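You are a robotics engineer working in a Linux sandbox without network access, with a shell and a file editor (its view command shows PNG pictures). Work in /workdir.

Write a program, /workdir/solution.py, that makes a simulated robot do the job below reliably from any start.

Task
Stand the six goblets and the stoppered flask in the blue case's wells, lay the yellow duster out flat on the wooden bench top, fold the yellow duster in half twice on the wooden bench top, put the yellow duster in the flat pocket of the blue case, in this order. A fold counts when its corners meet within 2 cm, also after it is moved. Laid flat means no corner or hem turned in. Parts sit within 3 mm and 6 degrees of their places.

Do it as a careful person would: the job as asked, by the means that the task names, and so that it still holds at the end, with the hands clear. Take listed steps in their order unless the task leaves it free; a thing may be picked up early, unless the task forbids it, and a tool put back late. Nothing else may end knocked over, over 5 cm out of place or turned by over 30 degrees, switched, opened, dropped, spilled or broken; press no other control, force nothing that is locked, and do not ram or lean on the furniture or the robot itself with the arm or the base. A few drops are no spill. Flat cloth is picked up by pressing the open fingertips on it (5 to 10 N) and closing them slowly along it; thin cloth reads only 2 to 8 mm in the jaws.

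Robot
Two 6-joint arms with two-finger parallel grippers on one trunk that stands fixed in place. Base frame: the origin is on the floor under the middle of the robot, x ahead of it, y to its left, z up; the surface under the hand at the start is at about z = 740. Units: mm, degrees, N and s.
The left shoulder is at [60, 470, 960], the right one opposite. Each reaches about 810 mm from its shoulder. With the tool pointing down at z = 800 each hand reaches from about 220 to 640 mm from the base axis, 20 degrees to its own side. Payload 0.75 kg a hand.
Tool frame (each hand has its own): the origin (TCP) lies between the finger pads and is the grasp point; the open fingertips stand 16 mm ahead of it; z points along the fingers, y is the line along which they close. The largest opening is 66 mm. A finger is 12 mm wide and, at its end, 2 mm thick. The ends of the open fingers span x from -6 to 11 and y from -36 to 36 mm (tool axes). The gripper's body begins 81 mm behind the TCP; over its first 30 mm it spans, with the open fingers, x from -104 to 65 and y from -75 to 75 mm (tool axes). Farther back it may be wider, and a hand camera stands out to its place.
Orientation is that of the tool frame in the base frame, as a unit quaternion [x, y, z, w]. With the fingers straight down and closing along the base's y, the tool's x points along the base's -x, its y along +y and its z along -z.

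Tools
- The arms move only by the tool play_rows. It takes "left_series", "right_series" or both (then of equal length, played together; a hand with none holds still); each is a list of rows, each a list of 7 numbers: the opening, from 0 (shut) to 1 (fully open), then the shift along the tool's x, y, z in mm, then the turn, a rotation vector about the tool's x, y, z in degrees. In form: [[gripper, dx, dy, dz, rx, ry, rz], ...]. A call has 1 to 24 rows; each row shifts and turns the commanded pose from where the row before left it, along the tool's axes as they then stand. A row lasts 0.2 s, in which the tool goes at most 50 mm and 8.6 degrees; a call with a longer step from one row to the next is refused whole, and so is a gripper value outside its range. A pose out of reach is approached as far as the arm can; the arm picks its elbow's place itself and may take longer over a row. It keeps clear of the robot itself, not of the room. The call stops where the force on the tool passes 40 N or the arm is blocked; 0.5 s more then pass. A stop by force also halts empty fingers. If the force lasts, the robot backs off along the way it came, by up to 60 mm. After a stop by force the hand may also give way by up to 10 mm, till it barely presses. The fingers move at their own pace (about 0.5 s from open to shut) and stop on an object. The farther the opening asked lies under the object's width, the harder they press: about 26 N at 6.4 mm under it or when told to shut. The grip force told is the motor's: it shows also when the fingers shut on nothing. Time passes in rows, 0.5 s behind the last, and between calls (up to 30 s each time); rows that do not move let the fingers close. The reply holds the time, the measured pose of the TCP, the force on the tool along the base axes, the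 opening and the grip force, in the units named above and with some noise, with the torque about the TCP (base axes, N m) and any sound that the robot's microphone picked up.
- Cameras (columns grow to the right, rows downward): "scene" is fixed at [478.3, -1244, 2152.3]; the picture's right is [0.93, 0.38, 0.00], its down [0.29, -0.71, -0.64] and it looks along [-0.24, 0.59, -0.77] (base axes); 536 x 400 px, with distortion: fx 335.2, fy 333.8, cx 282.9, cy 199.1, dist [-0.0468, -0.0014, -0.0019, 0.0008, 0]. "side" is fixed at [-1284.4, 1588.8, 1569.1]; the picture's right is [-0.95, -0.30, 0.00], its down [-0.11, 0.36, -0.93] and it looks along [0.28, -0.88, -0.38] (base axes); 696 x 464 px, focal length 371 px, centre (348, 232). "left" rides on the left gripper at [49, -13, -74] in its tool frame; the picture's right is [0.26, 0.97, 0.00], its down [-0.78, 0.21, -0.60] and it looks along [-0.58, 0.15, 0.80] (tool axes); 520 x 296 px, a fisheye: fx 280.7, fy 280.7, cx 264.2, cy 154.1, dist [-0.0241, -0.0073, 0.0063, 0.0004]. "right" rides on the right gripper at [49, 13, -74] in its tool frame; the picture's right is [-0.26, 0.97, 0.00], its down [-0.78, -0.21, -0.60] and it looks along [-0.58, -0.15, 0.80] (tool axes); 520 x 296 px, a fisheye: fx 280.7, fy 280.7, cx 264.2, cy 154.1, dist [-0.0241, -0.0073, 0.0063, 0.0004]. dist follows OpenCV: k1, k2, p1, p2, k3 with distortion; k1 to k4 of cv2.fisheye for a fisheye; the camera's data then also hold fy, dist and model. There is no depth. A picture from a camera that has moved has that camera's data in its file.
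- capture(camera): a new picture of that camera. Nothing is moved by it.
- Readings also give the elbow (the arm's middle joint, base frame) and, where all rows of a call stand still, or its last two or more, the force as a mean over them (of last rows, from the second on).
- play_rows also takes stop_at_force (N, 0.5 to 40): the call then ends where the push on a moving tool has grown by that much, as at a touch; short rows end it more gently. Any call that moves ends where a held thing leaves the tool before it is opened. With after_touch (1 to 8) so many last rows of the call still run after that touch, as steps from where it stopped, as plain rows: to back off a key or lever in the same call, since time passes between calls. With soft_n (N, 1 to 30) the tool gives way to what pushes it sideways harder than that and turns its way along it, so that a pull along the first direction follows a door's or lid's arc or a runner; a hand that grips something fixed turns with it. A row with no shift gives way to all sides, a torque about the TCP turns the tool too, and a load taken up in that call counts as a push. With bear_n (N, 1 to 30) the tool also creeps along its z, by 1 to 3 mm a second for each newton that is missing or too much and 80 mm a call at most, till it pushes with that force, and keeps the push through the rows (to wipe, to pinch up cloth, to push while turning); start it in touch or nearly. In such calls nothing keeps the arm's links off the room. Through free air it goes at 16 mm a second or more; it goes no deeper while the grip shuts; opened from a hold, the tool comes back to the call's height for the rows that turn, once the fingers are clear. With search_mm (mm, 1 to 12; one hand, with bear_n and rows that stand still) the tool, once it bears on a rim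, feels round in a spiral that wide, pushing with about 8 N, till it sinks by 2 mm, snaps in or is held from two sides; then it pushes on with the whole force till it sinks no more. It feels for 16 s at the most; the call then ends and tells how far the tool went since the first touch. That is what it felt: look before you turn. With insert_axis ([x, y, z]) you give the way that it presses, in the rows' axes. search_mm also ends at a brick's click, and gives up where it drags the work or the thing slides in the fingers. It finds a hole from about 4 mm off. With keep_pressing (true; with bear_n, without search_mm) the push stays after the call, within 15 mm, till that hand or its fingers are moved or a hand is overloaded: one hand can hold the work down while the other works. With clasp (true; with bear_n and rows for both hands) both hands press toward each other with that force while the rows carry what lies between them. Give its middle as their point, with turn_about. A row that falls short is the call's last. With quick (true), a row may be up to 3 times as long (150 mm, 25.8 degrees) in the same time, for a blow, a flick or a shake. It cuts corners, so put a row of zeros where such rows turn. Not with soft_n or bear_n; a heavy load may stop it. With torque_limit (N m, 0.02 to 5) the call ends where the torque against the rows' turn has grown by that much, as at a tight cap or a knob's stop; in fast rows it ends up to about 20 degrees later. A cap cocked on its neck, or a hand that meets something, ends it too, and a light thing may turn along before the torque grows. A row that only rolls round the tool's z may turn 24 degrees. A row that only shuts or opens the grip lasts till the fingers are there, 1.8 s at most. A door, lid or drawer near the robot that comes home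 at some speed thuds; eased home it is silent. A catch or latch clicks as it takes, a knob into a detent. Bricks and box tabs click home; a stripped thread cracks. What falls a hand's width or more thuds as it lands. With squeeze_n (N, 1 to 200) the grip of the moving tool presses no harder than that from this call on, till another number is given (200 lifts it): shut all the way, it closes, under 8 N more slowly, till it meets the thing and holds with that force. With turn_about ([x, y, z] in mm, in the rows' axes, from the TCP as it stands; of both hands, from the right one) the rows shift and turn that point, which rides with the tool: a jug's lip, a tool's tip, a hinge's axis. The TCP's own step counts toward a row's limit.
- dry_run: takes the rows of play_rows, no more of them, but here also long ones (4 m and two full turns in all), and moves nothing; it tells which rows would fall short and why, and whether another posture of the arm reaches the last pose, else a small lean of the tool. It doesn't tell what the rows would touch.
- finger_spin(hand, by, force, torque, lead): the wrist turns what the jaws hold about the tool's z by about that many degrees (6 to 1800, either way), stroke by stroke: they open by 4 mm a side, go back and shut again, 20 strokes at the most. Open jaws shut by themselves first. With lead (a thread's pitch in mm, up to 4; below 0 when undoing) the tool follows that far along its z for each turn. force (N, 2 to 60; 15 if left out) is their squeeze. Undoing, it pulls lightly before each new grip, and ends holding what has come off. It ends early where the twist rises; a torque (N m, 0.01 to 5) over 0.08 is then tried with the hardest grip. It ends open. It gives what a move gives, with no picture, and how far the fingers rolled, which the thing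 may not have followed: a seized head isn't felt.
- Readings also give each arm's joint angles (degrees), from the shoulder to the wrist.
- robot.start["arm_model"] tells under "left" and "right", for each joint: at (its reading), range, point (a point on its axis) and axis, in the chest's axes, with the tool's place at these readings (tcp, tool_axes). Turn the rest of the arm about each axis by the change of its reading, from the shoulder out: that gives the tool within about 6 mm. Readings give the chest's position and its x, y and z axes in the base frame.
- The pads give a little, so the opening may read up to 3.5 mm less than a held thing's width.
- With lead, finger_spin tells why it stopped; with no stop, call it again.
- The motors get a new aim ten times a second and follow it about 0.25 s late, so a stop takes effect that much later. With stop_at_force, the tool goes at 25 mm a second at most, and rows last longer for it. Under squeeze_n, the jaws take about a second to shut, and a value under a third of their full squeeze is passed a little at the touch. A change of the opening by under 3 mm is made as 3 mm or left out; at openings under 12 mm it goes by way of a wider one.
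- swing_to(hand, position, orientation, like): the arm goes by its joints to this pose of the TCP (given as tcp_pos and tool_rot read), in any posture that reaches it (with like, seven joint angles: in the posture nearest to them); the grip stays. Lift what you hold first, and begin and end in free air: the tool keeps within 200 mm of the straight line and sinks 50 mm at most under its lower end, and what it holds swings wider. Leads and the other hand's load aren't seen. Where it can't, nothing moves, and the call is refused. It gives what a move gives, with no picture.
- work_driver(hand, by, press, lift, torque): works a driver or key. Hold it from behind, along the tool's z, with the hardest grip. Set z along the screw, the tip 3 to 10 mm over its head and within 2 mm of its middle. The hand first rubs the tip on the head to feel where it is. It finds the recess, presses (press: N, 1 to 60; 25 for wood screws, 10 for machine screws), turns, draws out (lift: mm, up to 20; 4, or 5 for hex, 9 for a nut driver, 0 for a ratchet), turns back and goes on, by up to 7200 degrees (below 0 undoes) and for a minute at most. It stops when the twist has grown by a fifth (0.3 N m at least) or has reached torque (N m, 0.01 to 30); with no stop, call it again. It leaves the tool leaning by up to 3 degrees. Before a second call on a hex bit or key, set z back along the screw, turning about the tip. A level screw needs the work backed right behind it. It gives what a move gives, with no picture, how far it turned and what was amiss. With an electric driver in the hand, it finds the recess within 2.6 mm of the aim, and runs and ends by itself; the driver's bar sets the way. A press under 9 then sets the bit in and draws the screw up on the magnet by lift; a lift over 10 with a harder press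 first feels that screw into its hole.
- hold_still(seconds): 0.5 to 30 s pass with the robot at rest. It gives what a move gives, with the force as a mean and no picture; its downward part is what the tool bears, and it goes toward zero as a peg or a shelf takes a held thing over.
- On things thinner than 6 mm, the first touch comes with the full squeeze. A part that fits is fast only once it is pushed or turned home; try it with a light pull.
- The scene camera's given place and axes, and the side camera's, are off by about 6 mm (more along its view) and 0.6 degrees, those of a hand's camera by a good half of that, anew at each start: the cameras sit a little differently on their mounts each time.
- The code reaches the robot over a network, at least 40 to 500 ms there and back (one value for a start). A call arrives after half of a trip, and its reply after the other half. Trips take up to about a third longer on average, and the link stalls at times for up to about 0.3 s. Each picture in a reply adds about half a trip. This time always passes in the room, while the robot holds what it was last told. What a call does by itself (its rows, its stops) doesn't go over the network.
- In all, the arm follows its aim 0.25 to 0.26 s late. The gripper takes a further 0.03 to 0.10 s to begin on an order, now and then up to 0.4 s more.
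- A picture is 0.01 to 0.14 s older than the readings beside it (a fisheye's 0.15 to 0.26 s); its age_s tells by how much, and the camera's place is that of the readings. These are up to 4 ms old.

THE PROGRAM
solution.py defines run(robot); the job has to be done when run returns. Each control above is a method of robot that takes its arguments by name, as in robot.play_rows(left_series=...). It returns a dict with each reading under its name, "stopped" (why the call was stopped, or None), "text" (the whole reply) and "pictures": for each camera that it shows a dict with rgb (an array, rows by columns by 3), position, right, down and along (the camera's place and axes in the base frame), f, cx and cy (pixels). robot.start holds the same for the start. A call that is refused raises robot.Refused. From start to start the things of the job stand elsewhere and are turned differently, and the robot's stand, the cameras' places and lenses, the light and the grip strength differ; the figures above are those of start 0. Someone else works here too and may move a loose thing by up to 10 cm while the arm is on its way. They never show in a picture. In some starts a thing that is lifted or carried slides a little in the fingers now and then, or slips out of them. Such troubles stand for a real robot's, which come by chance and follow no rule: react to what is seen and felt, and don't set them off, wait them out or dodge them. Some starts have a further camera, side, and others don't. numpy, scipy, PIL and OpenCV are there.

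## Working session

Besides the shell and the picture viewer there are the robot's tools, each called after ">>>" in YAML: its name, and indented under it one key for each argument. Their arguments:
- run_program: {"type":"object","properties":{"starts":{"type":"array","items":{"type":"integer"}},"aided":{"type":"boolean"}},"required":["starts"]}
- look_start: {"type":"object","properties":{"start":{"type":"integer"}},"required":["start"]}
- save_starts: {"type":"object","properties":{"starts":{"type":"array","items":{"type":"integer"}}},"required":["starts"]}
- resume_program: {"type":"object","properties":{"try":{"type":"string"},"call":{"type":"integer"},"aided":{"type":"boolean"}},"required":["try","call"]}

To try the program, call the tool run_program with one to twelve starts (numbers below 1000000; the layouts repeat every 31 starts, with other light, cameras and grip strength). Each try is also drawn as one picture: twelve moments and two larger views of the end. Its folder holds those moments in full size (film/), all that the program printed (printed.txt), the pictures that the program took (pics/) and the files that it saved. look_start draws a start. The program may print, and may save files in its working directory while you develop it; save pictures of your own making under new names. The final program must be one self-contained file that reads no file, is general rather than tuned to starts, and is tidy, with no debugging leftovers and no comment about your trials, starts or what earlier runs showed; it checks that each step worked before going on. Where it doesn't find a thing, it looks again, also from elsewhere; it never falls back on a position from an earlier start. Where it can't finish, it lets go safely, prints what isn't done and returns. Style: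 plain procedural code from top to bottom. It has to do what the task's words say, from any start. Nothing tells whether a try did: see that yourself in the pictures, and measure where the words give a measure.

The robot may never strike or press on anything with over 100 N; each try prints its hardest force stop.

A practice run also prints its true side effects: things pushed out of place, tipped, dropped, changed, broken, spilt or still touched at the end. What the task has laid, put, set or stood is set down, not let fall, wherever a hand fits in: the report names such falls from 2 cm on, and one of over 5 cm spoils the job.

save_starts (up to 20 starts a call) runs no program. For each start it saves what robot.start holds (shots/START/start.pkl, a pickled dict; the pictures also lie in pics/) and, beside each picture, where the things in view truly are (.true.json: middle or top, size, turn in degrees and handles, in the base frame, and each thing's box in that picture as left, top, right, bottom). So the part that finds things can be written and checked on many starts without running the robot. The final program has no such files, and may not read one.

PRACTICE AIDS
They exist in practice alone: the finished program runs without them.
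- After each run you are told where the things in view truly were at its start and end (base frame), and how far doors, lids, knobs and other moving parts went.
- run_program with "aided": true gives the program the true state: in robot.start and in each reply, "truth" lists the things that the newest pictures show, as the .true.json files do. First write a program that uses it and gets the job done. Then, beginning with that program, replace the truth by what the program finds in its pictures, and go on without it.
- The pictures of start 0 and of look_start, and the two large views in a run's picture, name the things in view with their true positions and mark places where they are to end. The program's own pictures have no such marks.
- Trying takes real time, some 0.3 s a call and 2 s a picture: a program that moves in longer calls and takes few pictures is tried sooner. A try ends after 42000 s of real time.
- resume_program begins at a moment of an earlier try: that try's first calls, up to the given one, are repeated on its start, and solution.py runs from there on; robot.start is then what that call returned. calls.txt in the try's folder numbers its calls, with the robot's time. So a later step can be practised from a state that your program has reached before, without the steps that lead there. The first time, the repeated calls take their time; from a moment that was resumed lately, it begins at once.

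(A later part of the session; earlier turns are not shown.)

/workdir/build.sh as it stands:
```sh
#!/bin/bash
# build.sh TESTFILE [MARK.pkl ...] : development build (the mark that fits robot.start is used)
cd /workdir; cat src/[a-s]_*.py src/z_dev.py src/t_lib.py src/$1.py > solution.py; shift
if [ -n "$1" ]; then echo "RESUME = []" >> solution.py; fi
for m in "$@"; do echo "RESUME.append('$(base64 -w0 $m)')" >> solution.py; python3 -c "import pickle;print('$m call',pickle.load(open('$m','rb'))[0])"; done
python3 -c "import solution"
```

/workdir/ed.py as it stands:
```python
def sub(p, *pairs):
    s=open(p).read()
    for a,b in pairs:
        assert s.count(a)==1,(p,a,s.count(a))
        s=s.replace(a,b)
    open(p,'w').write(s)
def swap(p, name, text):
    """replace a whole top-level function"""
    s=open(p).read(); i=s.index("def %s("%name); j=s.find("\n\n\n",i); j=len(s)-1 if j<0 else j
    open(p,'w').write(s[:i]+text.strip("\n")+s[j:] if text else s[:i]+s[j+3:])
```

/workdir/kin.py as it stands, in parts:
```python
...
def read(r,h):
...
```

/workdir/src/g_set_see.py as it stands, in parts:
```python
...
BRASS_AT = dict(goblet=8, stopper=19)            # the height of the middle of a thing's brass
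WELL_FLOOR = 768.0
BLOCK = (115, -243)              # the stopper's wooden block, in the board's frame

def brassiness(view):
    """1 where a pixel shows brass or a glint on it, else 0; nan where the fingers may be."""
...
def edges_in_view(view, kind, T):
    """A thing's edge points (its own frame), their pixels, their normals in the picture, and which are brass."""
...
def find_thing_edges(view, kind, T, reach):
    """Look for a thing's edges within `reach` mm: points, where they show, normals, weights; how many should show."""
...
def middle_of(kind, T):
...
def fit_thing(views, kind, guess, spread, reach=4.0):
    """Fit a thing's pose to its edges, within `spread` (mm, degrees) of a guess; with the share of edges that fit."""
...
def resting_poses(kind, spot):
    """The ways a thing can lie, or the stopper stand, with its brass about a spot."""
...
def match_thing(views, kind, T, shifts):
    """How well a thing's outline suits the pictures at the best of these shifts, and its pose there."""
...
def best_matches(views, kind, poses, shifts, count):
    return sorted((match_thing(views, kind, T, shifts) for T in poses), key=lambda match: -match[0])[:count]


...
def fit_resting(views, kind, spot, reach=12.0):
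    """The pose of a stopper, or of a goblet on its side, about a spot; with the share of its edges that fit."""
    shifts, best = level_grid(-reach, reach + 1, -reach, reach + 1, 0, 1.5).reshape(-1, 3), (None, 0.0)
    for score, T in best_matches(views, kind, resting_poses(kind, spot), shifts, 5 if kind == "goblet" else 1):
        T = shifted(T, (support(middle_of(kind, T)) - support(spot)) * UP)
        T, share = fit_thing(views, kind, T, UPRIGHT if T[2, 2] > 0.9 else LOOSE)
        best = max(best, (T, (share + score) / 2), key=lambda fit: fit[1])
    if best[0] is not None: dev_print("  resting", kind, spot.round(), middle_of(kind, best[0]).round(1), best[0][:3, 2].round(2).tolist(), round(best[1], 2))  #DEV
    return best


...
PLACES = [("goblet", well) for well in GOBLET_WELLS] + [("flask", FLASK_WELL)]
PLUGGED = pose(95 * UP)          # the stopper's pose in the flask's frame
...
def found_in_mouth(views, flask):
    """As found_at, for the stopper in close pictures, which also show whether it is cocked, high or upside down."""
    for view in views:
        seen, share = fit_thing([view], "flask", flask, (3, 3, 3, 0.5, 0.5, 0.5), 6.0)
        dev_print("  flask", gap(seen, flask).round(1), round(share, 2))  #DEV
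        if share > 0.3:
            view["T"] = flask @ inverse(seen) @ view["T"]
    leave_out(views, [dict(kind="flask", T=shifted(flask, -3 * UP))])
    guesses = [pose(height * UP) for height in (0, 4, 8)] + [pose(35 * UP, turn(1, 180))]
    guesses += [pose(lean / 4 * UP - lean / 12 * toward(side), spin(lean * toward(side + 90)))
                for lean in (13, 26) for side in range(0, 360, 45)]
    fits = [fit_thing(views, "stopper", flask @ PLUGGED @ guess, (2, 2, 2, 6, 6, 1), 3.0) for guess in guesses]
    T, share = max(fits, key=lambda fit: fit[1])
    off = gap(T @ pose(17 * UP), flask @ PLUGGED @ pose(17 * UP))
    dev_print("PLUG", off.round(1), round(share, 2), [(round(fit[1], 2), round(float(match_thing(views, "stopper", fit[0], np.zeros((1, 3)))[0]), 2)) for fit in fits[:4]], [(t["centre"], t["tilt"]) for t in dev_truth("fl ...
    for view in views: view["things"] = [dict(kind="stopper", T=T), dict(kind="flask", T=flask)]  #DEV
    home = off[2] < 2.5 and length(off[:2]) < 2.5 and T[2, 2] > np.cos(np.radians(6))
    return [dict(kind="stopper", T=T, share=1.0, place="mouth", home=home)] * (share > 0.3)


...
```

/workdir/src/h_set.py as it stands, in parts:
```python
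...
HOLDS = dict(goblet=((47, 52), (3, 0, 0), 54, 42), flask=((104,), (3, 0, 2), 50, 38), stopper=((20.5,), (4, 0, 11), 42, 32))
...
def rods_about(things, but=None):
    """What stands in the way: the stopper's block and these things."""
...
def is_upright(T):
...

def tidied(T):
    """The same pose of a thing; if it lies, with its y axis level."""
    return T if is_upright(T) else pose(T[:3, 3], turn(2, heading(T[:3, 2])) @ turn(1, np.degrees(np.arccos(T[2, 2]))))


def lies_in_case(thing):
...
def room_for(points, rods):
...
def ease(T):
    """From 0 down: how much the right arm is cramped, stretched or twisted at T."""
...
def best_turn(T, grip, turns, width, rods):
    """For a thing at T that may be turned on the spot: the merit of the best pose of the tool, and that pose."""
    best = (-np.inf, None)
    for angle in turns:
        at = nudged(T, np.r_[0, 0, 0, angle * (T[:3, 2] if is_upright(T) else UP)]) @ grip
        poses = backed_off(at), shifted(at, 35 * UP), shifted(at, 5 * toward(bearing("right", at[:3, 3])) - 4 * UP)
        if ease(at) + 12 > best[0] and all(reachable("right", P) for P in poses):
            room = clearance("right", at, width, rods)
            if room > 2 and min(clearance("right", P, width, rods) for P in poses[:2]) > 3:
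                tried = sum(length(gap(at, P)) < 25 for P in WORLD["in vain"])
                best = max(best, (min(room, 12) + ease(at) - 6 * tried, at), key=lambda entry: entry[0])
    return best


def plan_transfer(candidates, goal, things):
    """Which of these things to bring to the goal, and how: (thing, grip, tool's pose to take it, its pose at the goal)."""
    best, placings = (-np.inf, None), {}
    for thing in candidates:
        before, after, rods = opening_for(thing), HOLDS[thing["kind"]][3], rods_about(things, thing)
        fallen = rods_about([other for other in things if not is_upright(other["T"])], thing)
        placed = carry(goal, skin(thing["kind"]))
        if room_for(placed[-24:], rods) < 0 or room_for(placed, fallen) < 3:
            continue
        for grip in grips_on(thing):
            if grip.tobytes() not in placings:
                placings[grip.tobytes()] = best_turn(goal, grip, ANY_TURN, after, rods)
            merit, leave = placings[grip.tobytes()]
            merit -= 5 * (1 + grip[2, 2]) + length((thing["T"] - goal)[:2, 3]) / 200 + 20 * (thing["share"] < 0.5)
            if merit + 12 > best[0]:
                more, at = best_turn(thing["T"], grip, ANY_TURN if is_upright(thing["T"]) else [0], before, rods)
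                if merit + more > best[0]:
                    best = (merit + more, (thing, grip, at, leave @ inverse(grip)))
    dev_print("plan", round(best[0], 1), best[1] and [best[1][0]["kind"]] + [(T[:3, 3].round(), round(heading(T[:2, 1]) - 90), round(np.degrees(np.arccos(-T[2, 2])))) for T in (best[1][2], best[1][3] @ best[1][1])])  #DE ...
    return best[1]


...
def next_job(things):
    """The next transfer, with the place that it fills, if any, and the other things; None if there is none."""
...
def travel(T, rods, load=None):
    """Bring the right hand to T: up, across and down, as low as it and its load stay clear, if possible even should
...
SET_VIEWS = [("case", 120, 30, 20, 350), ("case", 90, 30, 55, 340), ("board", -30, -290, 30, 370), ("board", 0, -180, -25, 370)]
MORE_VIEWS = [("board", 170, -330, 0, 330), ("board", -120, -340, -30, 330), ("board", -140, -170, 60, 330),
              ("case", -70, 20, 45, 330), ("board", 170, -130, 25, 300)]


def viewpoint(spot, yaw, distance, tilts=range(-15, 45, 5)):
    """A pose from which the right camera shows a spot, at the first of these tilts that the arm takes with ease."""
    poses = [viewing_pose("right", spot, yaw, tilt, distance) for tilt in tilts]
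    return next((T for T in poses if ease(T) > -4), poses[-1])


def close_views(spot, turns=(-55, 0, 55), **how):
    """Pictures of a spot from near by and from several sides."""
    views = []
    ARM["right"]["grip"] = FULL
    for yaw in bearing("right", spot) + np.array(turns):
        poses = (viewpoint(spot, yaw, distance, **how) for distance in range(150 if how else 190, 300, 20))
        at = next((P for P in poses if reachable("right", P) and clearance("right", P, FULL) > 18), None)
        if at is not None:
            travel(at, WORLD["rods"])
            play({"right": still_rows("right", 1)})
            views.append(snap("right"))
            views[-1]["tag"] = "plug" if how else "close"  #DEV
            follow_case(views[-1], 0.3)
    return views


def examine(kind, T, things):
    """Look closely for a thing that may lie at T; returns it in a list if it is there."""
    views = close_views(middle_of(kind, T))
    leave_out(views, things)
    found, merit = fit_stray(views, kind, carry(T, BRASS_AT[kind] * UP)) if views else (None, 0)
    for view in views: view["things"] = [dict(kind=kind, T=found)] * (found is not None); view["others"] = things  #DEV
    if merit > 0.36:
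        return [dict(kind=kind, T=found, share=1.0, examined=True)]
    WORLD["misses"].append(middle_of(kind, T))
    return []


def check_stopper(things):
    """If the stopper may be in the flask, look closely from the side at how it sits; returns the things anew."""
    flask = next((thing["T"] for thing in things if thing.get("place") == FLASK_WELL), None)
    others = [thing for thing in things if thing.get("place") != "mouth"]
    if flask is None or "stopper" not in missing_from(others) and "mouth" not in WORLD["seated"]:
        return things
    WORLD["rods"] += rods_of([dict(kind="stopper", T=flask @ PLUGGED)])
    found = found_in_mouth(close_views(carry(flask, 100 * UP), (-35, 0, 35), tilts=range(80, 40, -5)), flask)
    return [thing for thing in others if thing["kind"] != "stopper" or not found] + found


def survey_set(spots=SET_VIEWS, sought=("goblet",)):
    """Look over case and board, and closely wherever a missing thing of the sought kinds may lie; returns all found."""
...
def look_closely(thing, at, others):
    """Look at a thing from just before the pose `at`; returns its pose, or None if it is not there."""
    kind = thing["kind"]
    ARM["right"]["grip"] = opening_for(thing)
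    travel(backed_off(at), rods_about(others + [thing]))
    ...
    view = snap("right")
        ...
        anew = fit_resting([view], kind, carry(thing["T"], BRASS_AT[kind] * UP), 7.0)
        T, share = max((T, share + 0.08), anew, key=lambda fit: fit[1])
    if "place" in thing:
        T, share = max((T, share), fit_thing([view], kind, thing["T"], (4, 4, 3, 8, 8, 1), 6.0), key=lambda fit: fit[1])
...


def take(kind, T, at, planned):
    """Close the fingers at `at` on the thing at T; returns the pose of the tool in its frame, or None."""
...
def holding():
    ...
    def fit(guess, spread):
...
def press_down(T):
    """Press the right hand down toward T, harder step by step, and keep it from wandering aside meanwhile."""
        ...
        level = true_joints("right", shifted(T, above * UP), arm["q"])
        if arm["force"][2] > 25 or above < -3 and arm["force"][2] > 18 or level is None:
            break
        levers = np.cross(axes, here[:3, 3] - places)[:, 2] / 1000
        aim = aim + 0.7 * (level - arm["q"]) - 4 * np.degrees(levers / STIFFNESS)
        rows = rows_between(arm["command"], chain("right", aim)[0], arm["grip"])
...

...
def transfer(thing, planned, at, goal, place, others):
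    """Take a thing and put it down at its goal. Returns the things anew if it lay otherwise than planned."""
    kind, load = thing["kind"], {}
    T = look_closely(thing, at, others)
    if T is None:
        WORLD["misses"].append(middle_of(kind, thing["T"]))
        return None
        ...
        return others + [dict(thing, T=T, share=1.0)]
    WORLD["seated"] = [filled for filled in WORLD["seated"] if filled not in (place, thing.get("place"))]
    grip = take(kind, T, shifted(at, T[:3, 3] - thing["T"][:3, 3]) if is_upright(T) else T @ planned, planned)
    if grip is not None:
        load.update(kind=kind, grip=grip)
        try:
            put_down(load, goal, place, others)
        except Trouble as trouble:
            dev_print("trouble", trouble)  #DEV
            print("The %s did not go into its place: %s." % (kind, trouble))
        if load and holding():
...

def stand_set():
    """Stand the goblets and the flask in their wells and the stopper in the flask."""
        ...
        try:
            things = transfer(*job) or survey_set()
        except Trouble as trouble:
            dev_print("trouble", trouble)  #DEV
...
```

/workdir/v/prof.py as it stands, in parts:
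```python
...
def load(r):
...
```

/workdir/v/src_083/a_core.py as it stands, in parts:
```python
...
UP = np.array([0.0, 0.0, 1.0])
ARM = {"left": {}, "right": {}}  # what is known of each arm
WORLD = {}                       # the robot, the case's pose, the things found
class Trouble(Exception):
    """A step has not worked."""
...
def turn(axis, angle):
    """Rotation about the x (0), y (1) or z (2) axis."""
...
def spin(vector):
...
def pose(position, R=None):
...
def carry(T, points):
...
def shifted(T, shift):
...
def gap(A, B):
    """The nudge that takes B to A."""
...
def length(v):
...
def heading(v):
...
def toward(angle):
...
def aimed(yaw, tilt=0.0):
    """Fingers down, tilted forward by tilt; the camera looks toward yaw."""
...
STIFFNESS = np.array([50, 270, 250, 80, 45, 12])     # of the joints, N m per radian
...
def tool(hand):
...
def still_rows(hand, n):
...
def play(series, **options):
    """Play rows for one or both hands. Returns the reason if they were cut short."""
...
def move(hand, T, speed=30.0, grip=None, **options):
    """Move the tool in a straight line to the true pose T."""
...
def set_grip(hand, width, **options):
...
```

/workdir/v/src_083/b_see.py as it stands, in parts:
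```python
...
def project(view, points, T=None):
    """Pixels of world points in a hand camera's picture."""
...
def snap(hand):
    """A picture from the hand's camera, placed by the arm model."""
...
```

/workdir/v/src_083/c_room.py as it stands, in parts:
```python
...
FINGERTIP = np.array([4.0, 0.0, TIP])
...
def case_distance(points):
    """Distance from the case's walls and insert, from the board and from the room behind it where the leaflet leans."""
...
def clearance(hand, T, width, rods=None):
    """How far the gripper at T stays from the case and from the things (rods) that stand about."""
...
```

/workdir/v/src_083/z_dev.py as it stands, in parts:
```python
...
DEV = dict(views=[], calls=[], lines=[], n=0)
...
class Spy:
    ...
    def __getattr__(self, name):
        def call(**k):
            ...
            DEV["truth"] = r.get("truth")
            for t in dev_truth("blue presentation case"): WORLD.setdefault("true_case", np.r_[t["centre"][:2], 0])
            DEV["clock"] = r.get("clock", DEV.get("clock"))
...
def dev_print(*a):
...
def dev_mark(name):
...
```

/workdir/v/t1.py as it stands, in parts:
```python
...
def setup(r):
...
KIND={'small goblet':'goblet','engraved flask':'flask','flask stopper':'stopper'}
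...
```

```bash
cd /workdir && python3 - <<'EOF'
from ed import *
sub('src/g_set_see.py', ('''    guesses = [pose(height * UP) for height in (0, 4, 8)] + [pose(35 * UP, turn(1, 180))]
    guesses += [pose(lean / 4 * UP - lean / 12 * toward(side), spin(lean * toward(side + 90)))
                for lean in (13, 26) for side in range(0, 360, 45)]
    fits = [fit_thing(views, "stopper", flask @ PLUGGED @ guess, (2, 2, 2, 6, 6, 1), 3.0) for guess in guesses]
    T, share = max(fits, key=lambda fit: fit[1])
    off = gap(T @ pose(17 * UP), flask @ PLUGGED @ pose(17 * UP))
''', '''    guesses = [pose(height * UP) for height in (0, 3, 6)]
    guesses += [pose(lean / 4 * UP - lean / 12 * toward(side), spin(lean * toward(side + 90)))
                for lean in (11, 24) for side in range(0, 360, 45)]
    fits = [fit_thing(views, "stopper", flask @ PLUGGED @ guess @ way_up, (2, 2, 2, 6, 6, 1), 3.0)
            for guess in guesses for way_up in (np.eye(4), END_FOR_END)]
    T, share = max(fits, key=lambda fit: fit[1] + 0.03 * fit[0][2, 2])
    off = middle_of("stopper", T) - middle_of("stopper", flask @ PLUGGED)
'''), ('[(round(fit[1], 2), round(float(match_thing(views, "stopper", fit[0], np.zeros((1, 3)))[0]), 2)) for fit in fits[:4]]', '[round(max(fit[1] for fit in fits[k::2]), 2) for k in (0, 1)], round(np.degrees(np.arccos(T[2, 2])))'),
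('''WELL_FLOOR = 768.0
''', '''END_FOR_END = pose(35 * UP, turn(1, 180))        # the stopper turned over about its collar
WELL_FLOOR = 768.0
'''),
('''    for score, T in best_matches(views, kind, resting_poses(kind, spot), shifts, 5 if kind == "goblet" else 1):
''', '''    for score, T in best_matches(views, kind, resting_poses(kind, spot), shifts, 5 if kind == "goblet" else 1):
'''))
EOF
./build.sh t_set; cd v; python3 pl2.py "slice(0,3)" | grep -v flask; python3 pl2.py "slice(3,6)" | grep -v flask
```

```text
086_start23 [np.False_] 0.7s
 PLUG [3.9 5.4 5.3] 0.48 [0.48, 0.36] 28 [([568.0, -11.0, 888.0], 26)]
087_start16 [np.True_] 0.7s
 PLUG [0.2 0.7 1.3] 0.81 [0.81, 0.61] 4 [([556.0, -72.0, 884.0], 2)]
088_start9 [np.False_] 0.7s
 PLUG [-1.   1.9 -3.6] 0.66 [0.46, 0.66] 169 [([560.0, -17.0, 879.0], 169)]
089_start27 [np.True_] 0.7s
 PLUG [-0.5 -0.5  0.2] 0.79 [0.79, 0.67] 3 [([561.0, -70.0, 882.0], 0)]
086_start23 [np.False_] 0.5s
 PLUG [4.3 5.7 6. ] 0.37 [0.37, 0.21] 23 [([568.0, -11.0, 888.0], 26)]
087_start16 [np.True_] 0.5s
 PLUG [0.2 0.5 1.7] 0.68 [0.68, 0.58] 1 [([556.0, -72.0, 884.0], 2)]
088_start9 [np.False_] 0.5s
 PLUG [-1.1  1.8 -4. ] 0.46 [0.37, 0.46] 168 [([560.0, -17.0, 879.0], 169)]
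089_start27 [np.True_] 0.5s
 PLUG [-0.2 -0.2 -0.1] 0.72 [0.72, 0.46] 1 [([561.0, -70.0, 882.0], 0)]
```

```bash
cd /workdir && python3 - <<'EOF'
from ed import *
sub('src/g_set_see.py', ('''    home = off[2] < 2.5 and length(off[:2]) < 2.5 and T[2, 2] > np.cos(np.radians(6))
''', '''    slack = 1 + 0.25 * WORLD["seated"].count("mouth")
    home = off[2] < 1.6 * slack and length(off[:2]) < 1.8 * slack and T[2, 2] > np.cos(np.radians(4.5 * slack))
'''),
('''    return sorted((match_thing(views, kind, T, shifts) for T in poses), key=lambda match: -match[0])[:count]
''', '''    """So many of the poses that match best, with their scores; for a lying stopper, also the best one end for end."""
    matches = sorted((match_thing(views, kind, T, shifts) for T in poses), key=lambda match: -match[0])[:count]
    if kind == "stopper" and matches[0][1][2, 2] < 0.9:
        matches.append(match_thing(views, kind, matches[0][1] @ END_FOR_END, shifts / 3))
    return matches
'''))
sub('src/h_set.py', ('''def close_views(spot, turns=(-55, 0, 55), **how):
    """Pictures of a spot from near by and from several sides."""
''', '''def close_views(spot, nearest, tilts):
    """Pictures of a spot from near by and from three sides."""
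'''), ('''np.array(turns):
        poses = (viewpoint(spot, yaw, distance, **how) for distance in range(150 if how else 190, 300, 20))
''', '''np.array([-50, 0, 50]):
        poses = (viewpoint(spot, yaw, distance, tilts) for distance in range(nearest, 300, 20))
'''), ('"plug" if how else', '"plug" if tilts is not FROM_ABOVE else'),
('def viewpoint(spot, yaw, distance, tilts=range(-15, 45, 5)):', 'def viewpoint(spot, yaw, distance, tilts=FROM_ABOVE):'),
('''("board", 170, -130, 25, 300)]
''', '''("board", 170, -130, 25, 300)]
FROM_ABOVE, FROM_THE_SIDE = range(-15, 45, 5), range(30, 50, 5)
'''),
('close_views(middle_of(kind, T))', 'close_views(middle_of(kind, T), 190, FROM_ABOVE)'),
('close_views(carry(flask, 100 * UP), (-35, 0, 35), tilts=range(80, 40, -5))', 'close_views(carry(flask, 105 * UP), 150, FROM_THE_SIDE)'),
('''        T, share = max((T, share + 0.08), anew, key=lambda fit: fit[1])
''', '''        T, share = anew if anew[1] > share + (0.2 if thing.get("examined") else 0.08) else (T, share + 0.08)
'''),
('''        if arm["force"][2] > 25 or above < -3 and arm["force"][2] > 18 or level is None:
''', '''        if arm["force"][2] > (18 if above < -3 else 27) or length(arm["force"]) > 33 or level is None:
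'''),
('''- 4 * np.degrees(levers / STIFFNESS)''', '''- 3.5 * np.degrees(levers / STIFFNESS)'''),
('''    kind, load = thing["kind"], {}
    T = look_closely''', '''    kind, load = thing["kind"], {}
    if not (is_upright(thing["T"]) or thing.get("examined")) and (kind == "stopper" or lies_in_case(thing)):
        return others + examine(kind, thing["T"], others)
    T = look_closely'''),
('''    WORLD["seated"] = [filled for filled in WORLD["seated"] if filled not in (place, thing.get("place"))]
    grip = take(kind, T, shifted(at, T[:3, 3] - thing["T"][:3, 3]) if is_upright(T) else T @ planned, planned)
    if grip is not None:
''', '''    grip = take(kind, T, shifted(at, T[:3, 3] - thing["T"][:3, 3]) if is_upright(T) else T @ planned, planned)
    if grip is not None and thing.get("place") == "mouth" and thing["T"][2, 2] > 0.98:
        press_down(shifted(tool("right"), (goal - thing["T"])[2, 3] * UP))
        WORLD["seated"].append("mouth")
        set_grip("right", HOLDS[kind][3])
    elif grip is not None:
        WORLD["seated"] = [filled for filled in WORLD["seated"] if filled not in (place, thing.get("place"))]
'''))
sub('src/g_set_see.py', ('dict(kind="stopper", T=T, share=1.0, place="mouth", home=home)', 'dict(kind="stopper", T=T, share=1.0, place="mouth", home=home, examined=True)'))
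EOF
grep -n -B3 -A22 "^def look_closely" src/h_set.py | tail -16
```

```text
263-    eye = view["T"][:3, 3]
264-    leave_out([view], [other for other in others if length(other["T"][:3, 3] - eye) < length(thing["T"][:3, 3] - eye)])
265-    T, share = fit_thing([view], kind, thing["T"], (5, 5, 1, 0.5, 0.5, 0.5) if is_upright(thing["T"]) else LOOSE, 6.0)
266-    if kind == "stopper" and "place" not in thing or not is_upright(thing["T"]):
267-        anew = fit_resting([view], kind, carry(thing["T"], BRASS_AT[kind] * UP), 7.0)
268-        T, share = anew if anew[1] > share + (0.2 if thing.get("examined") else 0.08) else (T, share + 0.08)
269-    if "place" in thing:
270-        T, share = max((T, share), fit_thing([view], kind, thing["T"], (4, 4, 3, 8, 8, 1), 6.0), key=lambda fit: fit[1])
271-    dev_print("take", kind, T is not None and gap(T, thing["T"]).round(1), round(share, 2)); view["things"] = [dict(kind=kind, T=T)] * (T is not None); view["tag"] = "take"  #DEV
272-    return tidied(T) if share > 0.4 else None
273-
274-
275-def take(kind, T, at, planned):
276-    """Close the fingers at `at` on the thing at T; returns the pose of the tool in its frame, or None."""
277-    why = move("right", at, speed=12, rest=1)
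278-    if length(gap(tool("right"), at)[:3]) > 1.5 and not why:
```

```bash
cd /workdir/v && cat > exm.py <<'EOF'
from t1 import *
import re
good, bad = [], []
for f in sorted(glob.glob('/workdir/runs/083*/log.pkl')):
    r = f.split('/')[-2]; d = pickle.load(open(f,'rb')); lines = open(f.replace('.pkl', '.txt')).read().splitlines()
    W = d['world']; M = W['board'] @ pose(-W['true_case'])
    for v in d['views']:
        if v.get('tag') == 'close' and v.get('things'):
            l = [l for l in lines if l.startswith('[%d ' % v['call']) and 'stray' in l]
            if not l: continue
            t = v['things'][0]; m = middle_of(t['kind'], t['T']); merit = float(l[0].split()[-1])
            tr = [(length(carry(M, x['centre']) - m), x['tilt']) for x in v['truth'] if KIND.get(x['name']) == t['kind']]
            e = min(tr) if tr else (99, 0)
            (good if e[0] < 8 else bad).append((merit, round(e[0])))
print('good', sorted(m for m, e in good)); print('bad', sorted(bad)[-14:], len(bad))
EOF
python3 exm.py; cd ..; grep -n -A12 "^def aimed\|^def set_grip\|^def move" src/a_core.py | cut -d- -f2- | grep -v "^$"
```

```text
good [0.19, 0.29, 0.29, 0.31, 0.32, 0.33, 0.34, 0.34, 0.34, 0.36, 0.38, 0.38, 0.39, 0.39, 0.39, 0.4, 0.4, 0.4, 0.41, 0.41, 0.42, 0.42, 0.42, 0.42, 0.42, 0.43, 0.43, 0.43, 0.44, 0.44, 0.44, 0.45, 0.46, 0.46, 0.47, 0.47, 0.48, 0.49, 0.5, 0.51, 0.51, 0.52, 0.54, 0.56, 0.57, 0.57, 0.67, 0.67, 0.74]
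bad [(0.2, 243), (0.2, 286), (0.2, 306), (0.21, 237), (0.21, 340), (0.22, 115), (0.22, 212), (0.23, 11), (0.23, 201), (0.27, 146), (0.29, 138), (0.33, 203), (0.48, 9), (0.49, 10)] 51
96:def aimed(yaw, tilt=0.0):
    """Fingers down, tilted forward by tilt; the camera looks toward yaw."""
    return turn(2, yaw) @ turn(1, 180.0 - tilt)
# ---------------------------------------------------------------- arm model
LINKS = np.array([[0, 0, 0], [60, 0, 299.85], [0, 0, 300], [0, 0, 0], [0, 0, 0], [0, 0, 199.8]])
JOINT_AXES = (2, 1, 1, 2, 1, 2)
JOINT_LOW = np.array([-170, -95, 32, -165, -98, -168])
JOINT_HIGH = np.array([170, 68, 172, 165, 121, 168])
USUAL = np.array([0, 0, 0, 0, 90, 0])                # a wrist that points the fingers down
STIFFNESS = np.array([50, 270, 250, 80, 45, 12])     # of the joints, N m per radian
-
387:def move(hand, T, speed=30.0, grip=None, **options):
    """Move the tool in a straight line to the true pose T."""
    if grip is not None:
        ARM[hand]["grip"] = float(grip)
    return trace(hand, line(tool(hand), T, speed), **options)
def anchor(hand):
    """In free air: make the commanded pose known again after a call that changed it."""
    arm = ARM[hand]
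    if arm["anchored"]:
        return
    T = chain(hand, arm["q"] + arm["lag"].mean(0) * lag_scale(hand, arm["q"]))[0]
-
431:def set_grip(hand, width, **options):
    ARM[hand]["grip"] = float(width)
    return play({hand: still_rows(hand, 2)}, **options)
```

```bash
cd /workdir && python3 - <<'EOF'
from ed import *
sub('src/h_set.py', ('if merit > 0.36:', 'if merit > 0.3:'),
('''def tidied(T):''', '''def on_end(T):
    return abs(T[2, 2]) > 0.9


def tidied(T):'''),
('angle * (T[:3, 2] if is_upright(T) else UP)', 'angle * (T[:3, 2] if on_end(T) else UP)'),
('ANY_TURN if is_upright(thing["T"]) else [0]', 'ANY_TURN if on_end(thing["T"]) else [0]'),
('thing["T"][:3, 3]) if is_upright(T) else T @ planned', 'thing["T"][:3, 3]) if on_end(T) else T @ planned'),
('''("case", -70, 20, 45, 330), ("board", 170, -130, 25, 300)]''', '''("case", -70, 20, 60, 330), ("case", -50, -10, 10, 330), ("board", 170, -130, 25, 300)]'''),
('''    play({"right": still_rows("right", 1)})
    view = snap("right")
    eye =''', '''    play({"right": still_rows("right", 1)})
    if thing.get("place") == "mouth":
        return thing["T"]
    view = snap("right")
    eye ='''),
('''def stand_set():''', '''def roll_free(thing, others):
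    """Roll a fallen goblet that no grip suits away from what it lies against, with the shut fingertips at its stem."""
    T, rods, ways = tidied(thing["T"]), rods_about(others), []
    for side, yaw, tilt in product((1, -1), (0, 180), (-10, 0, 10)):
        R = aimed(heading(T[:3, 2]) + yaw, tilt)
        first, last = (pose(carry(T, [-2, side * y, 17]) - R @ FINGERTIP, R) for y in (-8, 20))
        bowl = carry(T, [[0, side * y, height] for y in (28, 45) for height in (0, 60)])
        room = min(min(clearance("right", P, 0, rods) for P in (first, last)), 4)
        ways.append((ease(first) + ease(last) + room + min(case_distance(bowl).min(), room_for(bowl, rods)), room, first, last))
    merit, room, first, last = max(ways, key=lambda way: way[0])
    dev_print("roll free", T[:3, 3].round(), round(merit, 1), round(room, 1), (last - first)[:3, 3].round())  #DEV
    if merit > -5 and room > -2:
        set_grip("right", 0)
        travel(shifted(first, 40 * UP), rods_about(others + [thing]))
        for P in (first, last, shifted(last, 50 * UP)):
            move("right", P, speed=6, rest=1)


def stand_set():'''))
swap('src/h_set.py', 'stand_set', '''def free_fallen(things):
    """Roll free a fallen goblet, if there is one; returns whether there was."""
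    for thing in things:
        others = [other for other in things if other is not thing]
        if thing["kind"] == "goblet" and not on_end(thing["T"]):
            for found in [thing] if thing.get("examined") else examine("goblet", thing["T"], others):
                roll_free(found, others)
                return True
    return False


def stand_set():
    """Stand the goblets and the flask in their wells and the stopper in the flask."""
    things, searches = survey_set(), 0
    for _ in range(40):
        dev_mark("set%d" % _)  #DEV
        if sum(bool(thing.get("home")) for thing in things) == len(PLACES) + 1:
            dev_print("SET DONE")  #DEV
            return
        job = next_job(things)
        searches += job is None
        if searches > 6:
            break
        try:
            if job is None:
                free_fallen(things)
                things = survey_set(SET_VIEWS + MORE_VIEWS[::(-1) ** searches], ("goblet", "stopper"))
            else:
                things = transfer(*job)
                if things is None:
                    WORLD["in vain"].append(job[2])
                    things = survey_set()
        except Trouble as trouble:
            dev_print("trouble", trouble)  #DEV
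            if ARM["right"]["grip"] == 0 and holding():
                raise
            things = survey_set()
    raise Trouble("not all of the goblets, the flask and its stopper could be found and reached")
''')
sub('src/h_set.py', ('''    """Roll free a fallen goblet, if there is one; returns whether there was."""''', '''    """Roll free a fallen goblet, if there is one."""'''), ('''                roll_free(found, others)
                return True
    return False
''', '''                return roll_free(found, others)
'''))
EOF
for r in 083_start17 083_start30 083_start11 083_start26; do echo $r $(grep "MARK set" runs/$r/log.txt | tail -5 | cut -d']' -f2); done; cat src/t_drop.py
```

```text
083_start17 MARK set11 call 320 MARK set12 call 348 MARK set13 call 367 MARK set14 call 386 MARK set15 call 405
083_start30 MARK set7 call 195 MARK set8 call 223 MARK set9 call 242 MARK set10 call 261 MARK set11 call 280
083_start11 MARK set11 call 302 MARK set12 call 342 MARK set13 call 364 MARK set14 call 383 MARK set15 call 402
083_start26 MARK set7 call 189 MARK set8 call 226 MARK set9 call 254 MARK set10 call 273 MARK set11 call 301
def main(robot):
    """Let some goblets fall over on purpose, in and beside the case, then do the set."""
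    DEV["until"] = 1300
    wake_up(robot)
    park("left"); calibrate("right")
    rng = np.random.default_rng(int(abs(robot.start["left_tcp_pos"][0]) * 1000) % 100000)
    global put_down
    real, plan = put_down, {int(rng.integers(0, 3)), int(rng.integers(3, 6))}
    count = [0]

    def faulty(load, goal, place, others):
        count[0] += 1
        if count[0] - 1 not in plan or not place or load["kind"] != "goblet":
            return real(load, goal, place, others)
        rods = rods_about(others)
        for _ in range(200):
            spot = carry(WORLD["case"], [rng.uniform(-60, 130), rng.uniform(-135, 70), 0]); spot[2] = max(supports(spot)) + 22
            if support(spot) == BOARD: spot[2] += 8
            G = pose(spot, turn(2, rng.uniform(0, 360)) @ turn(1, 42) @ turn(2, rng.uniform(0, 360)))
            T = G @ load["grip"]
            if ease(T) > -4 and reachable("right", backed_off(T)) and clearance("right", T, 50, rods) > 8 and room_for(carry(G, skin("goblet")), rods) > 12 and case_distance(carry(G, skin("goblet"))).min() > 4:
                break
        travel(T, rods, carry(inverse(load["grip"]), skin("goblet")))
        load.clear(); set_grip("right", 50); play({"right": still_rows("right", 5)})
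        dev_scene(); dev_print("DROPPED at", carry(inverse(WORLD["case"]), spot).round(), [(np.round(carry(dev_map(), x["centre"])).tolist(), x["tilt"]) for x in dev_truth("small goblet") if x.get("tilt", 0) > 9])

    put_down = faulty
    stand_set()
```

```bash
cd /workdir && python3 - <<'EOF'
from ed import *
sub('src/h_set.py', ('''                things = transfer(*job)
                if things is None:
                    WORLD["in vain"].append(job[2])
                    things = survey_set()
''', '''                things = transfer(*job) or survey_set()
'''), ('''    T = look_closely(thing, at, others)
''', '''    WORLD["in vain"].append(at)
    T = look_closely(thing, at, others)
'''))
EOF
./build.sh t_set runs/083_start23/mark_set9.pkl runs/079_start9/mark_set9.pkl runs/083_start30/mark_set8.pkl >/dev/null; python3 names.py solution.py | cut -c1-200
```

```text
unused: ['JOB', 'gripper_body']
twice: {'run'}
```

>>> resume_program:
  try: "083_start23"
  call: 301
  aided: true

```text
start 23: the program ran to its end; ended at 1332 s after 386 calls; force stops 0; side effects: none; picture: runs/090_start23/film.png
truly, at the start (base frame, mm): small goblet middle [308.0, -163.0, 782.0], turned -138.0 degrees; small goblet middle [304.0, -231.0, 782.0], turned -11.0 degrees; small goblet middle [390.0, -175.0, 782.0], turned -90.0 degrees; small goblet middle [402.0, -263.0, 782.0], turned -86.0 degrees; small goblet middle [514.0, -301.0, 782.0], turned 150.0 degrees; small goblet middle [479.0, -202.0, 782.0], turned 12.0 degrees; engraved flask middle [555.0, -175.0, 805.0], turned -90.0 degrees; flask stopper middle [490.0, -248.0, 771.0], turned -112.0 degrees; yellow duster middle [575.0, 370.0, 756.0], its own corners [[528.0, 309.0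, 741.0], [482.0, 365.0, 745.0], [655.0, 431.0, 741.0], [628.0, 291.0, 741.0]], 27% lying open; wooden bench top top [630.0, 110.0, 740.0], turned 90.0 degrees; flat pocket of the blue case top [384.0, -17.0, 756.0], turned 90.0 degrees; goblet set board middle [445.0, -110.0, 753.0], turned -90.0 degrees; blue presentation case middle [445.0, -17.0, 767.0], turned -90.0 degrees
truly, at the end (base frame, mm): small goblet middle [436.0, -89.0, 787.0], turned -55.0 degrees; small goblet middle [506.0, -39.0, 798.0], turned -47.0 degrees; small goblet middle [507.0, 57.0, 798.0], turned -174.0 degrees; small goblet middle [564.0, -88.0, 798.0], turned -40.0 degrees; small goblet middle [507.0, 8.0, 798.0], turned 39.0 degrees; small goblet middle [565.0, 56.0, 798.0], turned 133.0 degrees; engraved flask middle [563.0, -16.0, 821.0], turned -80.0 degrees; flask stopper middle [563.0, -16.0, 883.0], turned 8.0 degrees; yellow duster middle [575.0, 370.0, 756.0], its own corners [[528.0, 309.0, 741.0], [482.0, 365.0, 745.0], [655.0, 431.0, 741.0], [628.0, 291.0, 741.0]], 27% lying open; wooden bench top top [630.0, 110.0, 740.0], turned 90.0 degrees; flat pocket of the blue case top [385.0, -15.0, 756.0], turned 90.0 degrees; goblet set board middle [445.0, -110.0, 753.0], turned -90.0 degrees; blue presentation case middle [446.0, -16.0, 767.0], turned -90.0 degrees; goblet set leaflet middle [780.0, -120.0, 873.0], turned -87.0 degrees
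e: not all of the goblets, the flask and its stopper could be found and reached
```

>>> resume_program:
  try: "079_start9"
  call: 217
  aided: true

```text
start 9: the program ran to its end; ended at 991 s after 296 calls; force stops 0; side effects: none; picture: runs/091_start9/film.png
truly, at the start (base frame, mm): small goblet middle [324.0, -156.0, 782.0], turned 138.0 degrees; small goblet middle [320.0, -260.0, 782.0], turned -90.0 degrees; small goblet middle [405.0, -156.0, 782.0], turned -37.0 degrees; small goblet middle [401.0, -240.0, 782.0], turned -93.0 degrees; small goblet middle [475.0, -166.0, 782.0], turned 5.0 degrees; small goblet middle [460.0, -260.0, 782.0], turned -90.0 degrees; engraved flask middle [555.0, -175.0, 805.0], turned -90.0 degrees; flask stopper middle [559.0, -229.0, 771.0], turned 105.0 degrees; yellow duster middle [578.0, 420.0, 755.0], its own corners [[518.0, 352.0, 741.0], [495.0, 411.0, 768.0], [646.0, 511.0, 741.0], [614.0, 341.0, 752.0]], 28% lying open; wooden bench top top [630.0, 110.0, 740.0], turned 90.0 degrees; flat pocket of the blue case top [384.0, -17.0, 756.0], turned 90.0 degrees; goblet set board middle [445.0, -110.0, 753.0], turned -90.0 degrees; blue presentation case middle [445.0, -17.0, 767.0], turned -90.0 degrees
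truly, at the end (base frame, mm): small goblet middle [503.0, -42.0, 798.0], turned 23.0 degrees; small goblet middle [503.0, -89.0, 798.0], turned -16.0 degrees; small goblet middle [562.0, 55.0, 798.0], turned 83.0 degrees; small goblet middle [561.0, -90.0, 798.0], turned -117.0 degrees; small goblet middle [505.0, 54.0, 798.0], turned 113.0 degrees; small goblet middle [504.0, 6.0, 798.0], turned -30.0 degrees; engraved flask middle [276.0, -210.0, 777.0], turned 45.0 degrees; flask stopper middle [414.0, -188.0, 763.0], turned -71.0 degrees; yellow duster middle [578.0, 420.0, 755.0], its own corners [[518.0, 352.0, 741.0], [495.0, 411.0, 768.0], [646.0, 511.0, 741.0], [614.0, 341.0, 752.0]], 28% lying open; wooden bench top top [630.0, 110.0, 740.0], turned 90.0 degrees; flat pocket of the blue case top [383.0, -17.0, 756.0], turned 90.0 degrees; goblet set board middle [445.0, -110.0, 753.0], turned -90.0 degrees; blue presentation case middle [444.0, -17.0, 767.0], turned -90.0 degrees; goblet set leaflet middle [780.0, -128.0, 873.0], turned -93.0 degrees
e: not all of the goblets, the flask and its stopper could be found and reached
```

```bash
cd /workdir; cat > lq.sh <<'EOF'
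#!/bin/bash
# lq.sh RUN : terse log of the set phase
grep -v "place \|goblet \[.*\] \[\|flask \[\|travel at\|\] case [0-9]\|resting\|stray\|\] *at \[\| side \|plan -inf\|MARK" /workdir/runs/$1/log.txt | sed 's/array//g; s/  */ /g; s/\[ /[/g; s/\. /  /g; s/\.\]/]/g; s/\.,/,/g; s/  */ /g' | cut -c1-${2:-130}
EOF
chmod +x lq.sh; ./lq.sh 090_start23 | head -40; ./lq.sh 091_start9 | head -40
```

```text
[319 614s] PLUG [3.4 4.6 5 ] 0.4 [0.4, 0.23] 27 [([568.0, -11.0, 888.0], 26)]
[323 626s] stopped: out of reach
[328 636s] stopped: out of reach
[331 639s] plan 6.9 ['stopper', (([558, -9, 900]), 54, 38), (([548, -11, 892]), 0, 65)]
[338 653s] shut 20.5 [0.5 0 3.2 0.1 -0.3 -0.1]
[340 656s] slid? 0.16 [16 -2 1 -2 -25 0] 0.25
[340 656s] held [0 0 0 0 0 0] 0.16
[343 668s] held [0.3 0.3 -0.6 0.1 0.7 -0 ] 0.49
[345 669s] held [-0.3 -0.1 0.1 0.4 0.4 0 ] 0.48
[346 672s] down [2.2 -0.5 -1.9] [-13.1 -2.4 5.9] 20.5
[357 695s] plan 10.2 ['stopper', (([442, -276, 784]), -228, 35), (([553, -12, 895]), 24, 35)]
[360 702s] take stopper [0.5 -0.2 -0.3 0 -0.1 0 ] 0.67
[363 707s] shut 20.3 [-0.1 0.2 -0.2 -0.1 0.1 0.1]
[365 712s] slid? 0.15 [-7 -2 -0 -2 10 0] 0.2
[365 712s] held [0 0 0 0 0 0] 0.15
[367 718s] held [-0.7 0.8 -1.5 0.1 0.4 0 ] 0.69
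[369 719s] held [-0.1 0.6 0.4 0.4 -0.2 -0 ] 0.69
[370 723s] down [-0.4 -0.8 -1.4] [-3.6 -2.8 6.2] 20.3
[381 743s] plan 8.5 ['stopper', (([447, -278, 783]), -204, 45), (([555, -16, 894]), 84, 45)]
[385 752s] take stopper [1.4 -0.3 -0.4 0.1 -0 0 ] 0.63
[388 757s] shut 20.3 [0.8 0.3 0.7 0.1 -0.3 0.1]
[390 761s] held [-0.2 -0.3 -1.7 0.6 0.9 -0 ] 0.44
[392 763s] held [0.4 0.4 0.1 0.9 -0.5 0 ] 0.47
[393 766s] down [-1.9 0.9 4.2] [4.5 1.9 8.6] 20.3
[394 767s] press [-0.1 0.5 2.4 0 -0.3 0.1] F [-11.8 -7.4 8.3] 20.3
[395 769s] press [-0.2 0.3 1.5 -0.1 0.1 0.2] F [0.4 0.2 12.4] 20.3
[396 770s] press [-1.2 -1.4 -2.7 -0.5 0.5 0.3] F [6.6 4.2 15.1] 20.3
[397 771s] press [-0.6 -1.5 -4.1 -0.3 0.5 0.1] F [8 4.7 18.4] 20.5
[417 800s] PLUG [0.1 -0.3 1.6] 0.38 [0.38, 0.3] 5 [([563.0, -17.0, 884.0], 3)]
[447 852s] PLUG [-0 -0.5 2 ] 0.32 [0.32, 0.28] 2 [([563.0, -17.0, 884.0], 3)]
[486 932s] PLUG [0 -0.5 1.3] 0.44 [0.44, 0.37] 5 [([563.0, -17.0, 884.0], 3)]
[525 1013s] PLUG [0.1 -0.5 2.2] 0.39 [0.39, 0.34] 2 [([563.0, -17.0, 884.0], 3)]
[535 1042s] plan 8.4 ['stopper', (([556, -16, 896]), 84, 47), (([555, -15, 894]), 84, 45)]
[540 1058s] shut 20.5 [0.4 0.3 -0.8 0.2 -0.2 0.2]
[541 1059s] press [-0.3 -0.4 2 0 -0 -0 ] F [19.9 12.7 -0.1] 20.5
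[542 1060s] press [-0.6 -1.1 2.1 -0.2 0 -0.1] F [4.2 3.1 2.1] 20.5
[543 1062s] press [-1.1 -1.2 2 -0.3 0.1 0.1] F [11 6.8 6.1] 20.5
[544 1063s] press [-1.3 -1.2 1.9 -0.2 0.3 0.4] F [-12.7 -7.1 6.8] 20.5
[545 1064s] press [-0.7 -1.1 1.5 -0.2 0.4 0.3] F [-7 -4.5 11.7] 20.5
[546 1066s] press [-0.6 -1.1 1.3 -0.2 0.4 0.3] F [-1.6 -1.8 15.3] 20.5
[234 432s] PLUG [-0.8 2.1 -3.8] 0.56 [0.39, 0.56] 169 [([560.0, -17.0, 879.0], 169)]
[235 434s] plan -2.4 ['stopper', (([550, 6, 889]), 89, 50), (([422, -171, 771]), 24, 30)]
[239 442s] shut 20.9 [2.4 0.7 0.9 0.2 -0.5 0 ]
[242 449s] held [0.8 -1.1 1.9 -0.4 0.9 -0 ] 0.8
[244 451s] held [-0 0 -0.5 -0.2 0.6 0.1] 0.71
[245 454s] down [-3 1 -0.1] [-14.4 -10.5 7.5] 20.4
[265 499s] plan 9.9 ['goblet', (([437, -36, 781]), 17, 52), (([494, -25, 821]), -108, 55)]
[268 505s] take goblet [-0 2.8 0.1 -0.3 0.2 2.6] 0.23
[304 581s] plan 5.6 ['goblet', (([434, -36, 778]), -162, 34), (([494, -23, 824]), 84, 75)]
[307 587s] take goblet [-1.1 2.6 -0.6 0.2 -0.1 -0.9] 0.51
[309 591s] shut 31.7 [1.6 1.8 0.2 0.3 -0.3 -0.1]
[312 599s] held [1.2 -1.2 1.3 -0.3 -0.5 -0 ] 0.52
[314 601s] slid? 0.47 [-0 -0 -1 4 0 2] 0.49
[314 601s] held [-0.4 -1.1 -0.3 -1 0.7 -0 ] 0.47
[315 607s] down [-5.6 -5 10.9] [-9.9 -7.4 12.4] 31.7
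[317 610s] slid? 0.46 [-3 -8 2 6 1 2] 0.5
[317 610s] held [0.2 -1 0.7 -0.9 -0.4 -0 ] 0.46
[318 616s] down [-2.2 -1.8 0.8] [-11.1 -7.9 7.7] 31.7
[329 640s] plan -6.5 ['goblet', (([416, -250, 772]), -215, 43), (([500, -68, 826]), 84, 45)]
[333 650s] take goblet [-3.1 4.3 -0.9 -1 -1.5 -0.7] 0.64
[336 656s] shut 31.9 [1.4 1.3 1 -0.1 -0.3 -0.1]
[339 664s] held [0.8 1.6 -0.1 0.1 1.4 0 ] 0.58
[341 666s] held [0.2 0 -0.1 0.1 0.2 0 ] 0.55
[342 670s] down [-4.4 5.2 11.4] [-3.4 -2.3 0.6] 31.9
[344 672s] held [-0 -0.5 -0.2 -0.7 0.4 0 ] 0.59
[345 677s] down [-4.7 5.8 11 ] [-2.4 -1.8 1.8] 31.9
[347 679s] held [0.1 -0.7 -0.1 -0.8 -0.1 0 ] 0.65
[348 683s] down [-6 5.8 11 ] [-4.5 -2.1 3 ] 31.9
[351 690s] held [0.9 -0.7 -0.1 -0.6 -2 0 ] 0.62
[353 692s] held [-0.1 0 -0 0.2 -0.1 -0 ] 0.65
[354 695s] down [3.4 1.2 -0.7] [-15.9 -3.9 5.1] 31.9
[365 716s] plan 21.2 ['goblet', (([473, -256, 805]), 60, 20), (([503, -62, 821]), 60, 20)]
[368 722s] take goblet [-4.3 0.2 0.6 -0 0.1 -0 ] 0.89
[371 728s] shut 32.2 [2 -0 0.7 0.3 -0.2 0 ]
[373 731s] held [0.7 -0.3 -0.2 0.7 0.9 0 ] 0.73
[375 733s] held [0.9 0.9 -0 0.6 -0.5 0 ] 0.69
[376 737s] down [-0.1 -0.7 -0.9] [-12.8 -11.5 1.8] 32.2
[513 991s] File "solution.py", line 3146, in run | File "solution.py", line 3220, in main | File "solution.py", line 2994, in stan
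[513 991s] real time 608
```

```bash
cd /workdir/v && grep -B3 -A3 "out of reach" ../runs/090_start23/log.txt | head -12 | cut -c1-150; python3 - <<'EOF'
from t1 import *
d = setup('090_start23'); tiles=[]
V=[v for v in d['views'] if v.get('tag')=='plug'][3:9]+[v for v in d['views'] if v.get('tag')=='held' and v['call'] in (340,365)]
for v in V:
    WORLD['case']=v['case']; T=v['things'][0]['T']
    c = project(v, middle_of('stopper',T)); k = 4 if v['tag']=='plug' else 2.5; h=160/k
    M = np.array([[-k, 0, k * (h + c[0])], [0, -k, k * (h + c[1])]], float)
    im = cv2.warpAffine(v['rgb'], M, (320,320), flags=cv2.INTER_CUBIC)
    b = cv2.warpAffine(np.nan_to_num(brassiness(v), nan=.5), M, (320,320)); im = np.uint8(im * (0.7 + .3 * b[..., None]))
    for p in edges_in_view(v,'stopper',T)[1]: cv2.circle(im, tuple(int(round(x)) for x in M @ [*p, 1]), 1, (0, 255, 0), -1)
    for p in find_thing_edges(v,'stopper',T,1.5)[1]: cv2.circle(im, tuple(int(round(x)) for x in M @ [*p, 1]), 1, (0, 0, 255), -1)
    tiles.append(im)
cv2.imwrite('a.png', np.vstack([np.hstack(tiles[:4]),np.hstack(tiles[4:8])])[..., ::-1])
EOF
```

```text
[319 614s] travel at 884 sag 0 rows 1 21 2
[322 624s] case 7 fits 0 moved [ 1.1  1.  -0.2] camera [0. 0. 0. 0. 0. 0.]
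[322 624s] travel at 884 sag 0 rows 1 11 2
[323 626s] stopped: out of reach
[325 627s] case 8 fits 0 moved [ 1.1  1.  -0.2] camera [0. 0. 0. 0. 0. 0.]
[326 628s] travel at 903 sag 0 rows 2 48 3
[328 636s] stopped: out of reach
[330 636s] case 9 fits 0 moved [ 1.1  1.  -0.2] camera [0. 0. 0. 0. 0. 0.]
[330 636s]   stray goblet [ 214. -452.  771.] (array([ 238., -454.,  780.]), 57, -30) 0.06
[331 639s] MARK set0 call 331
```

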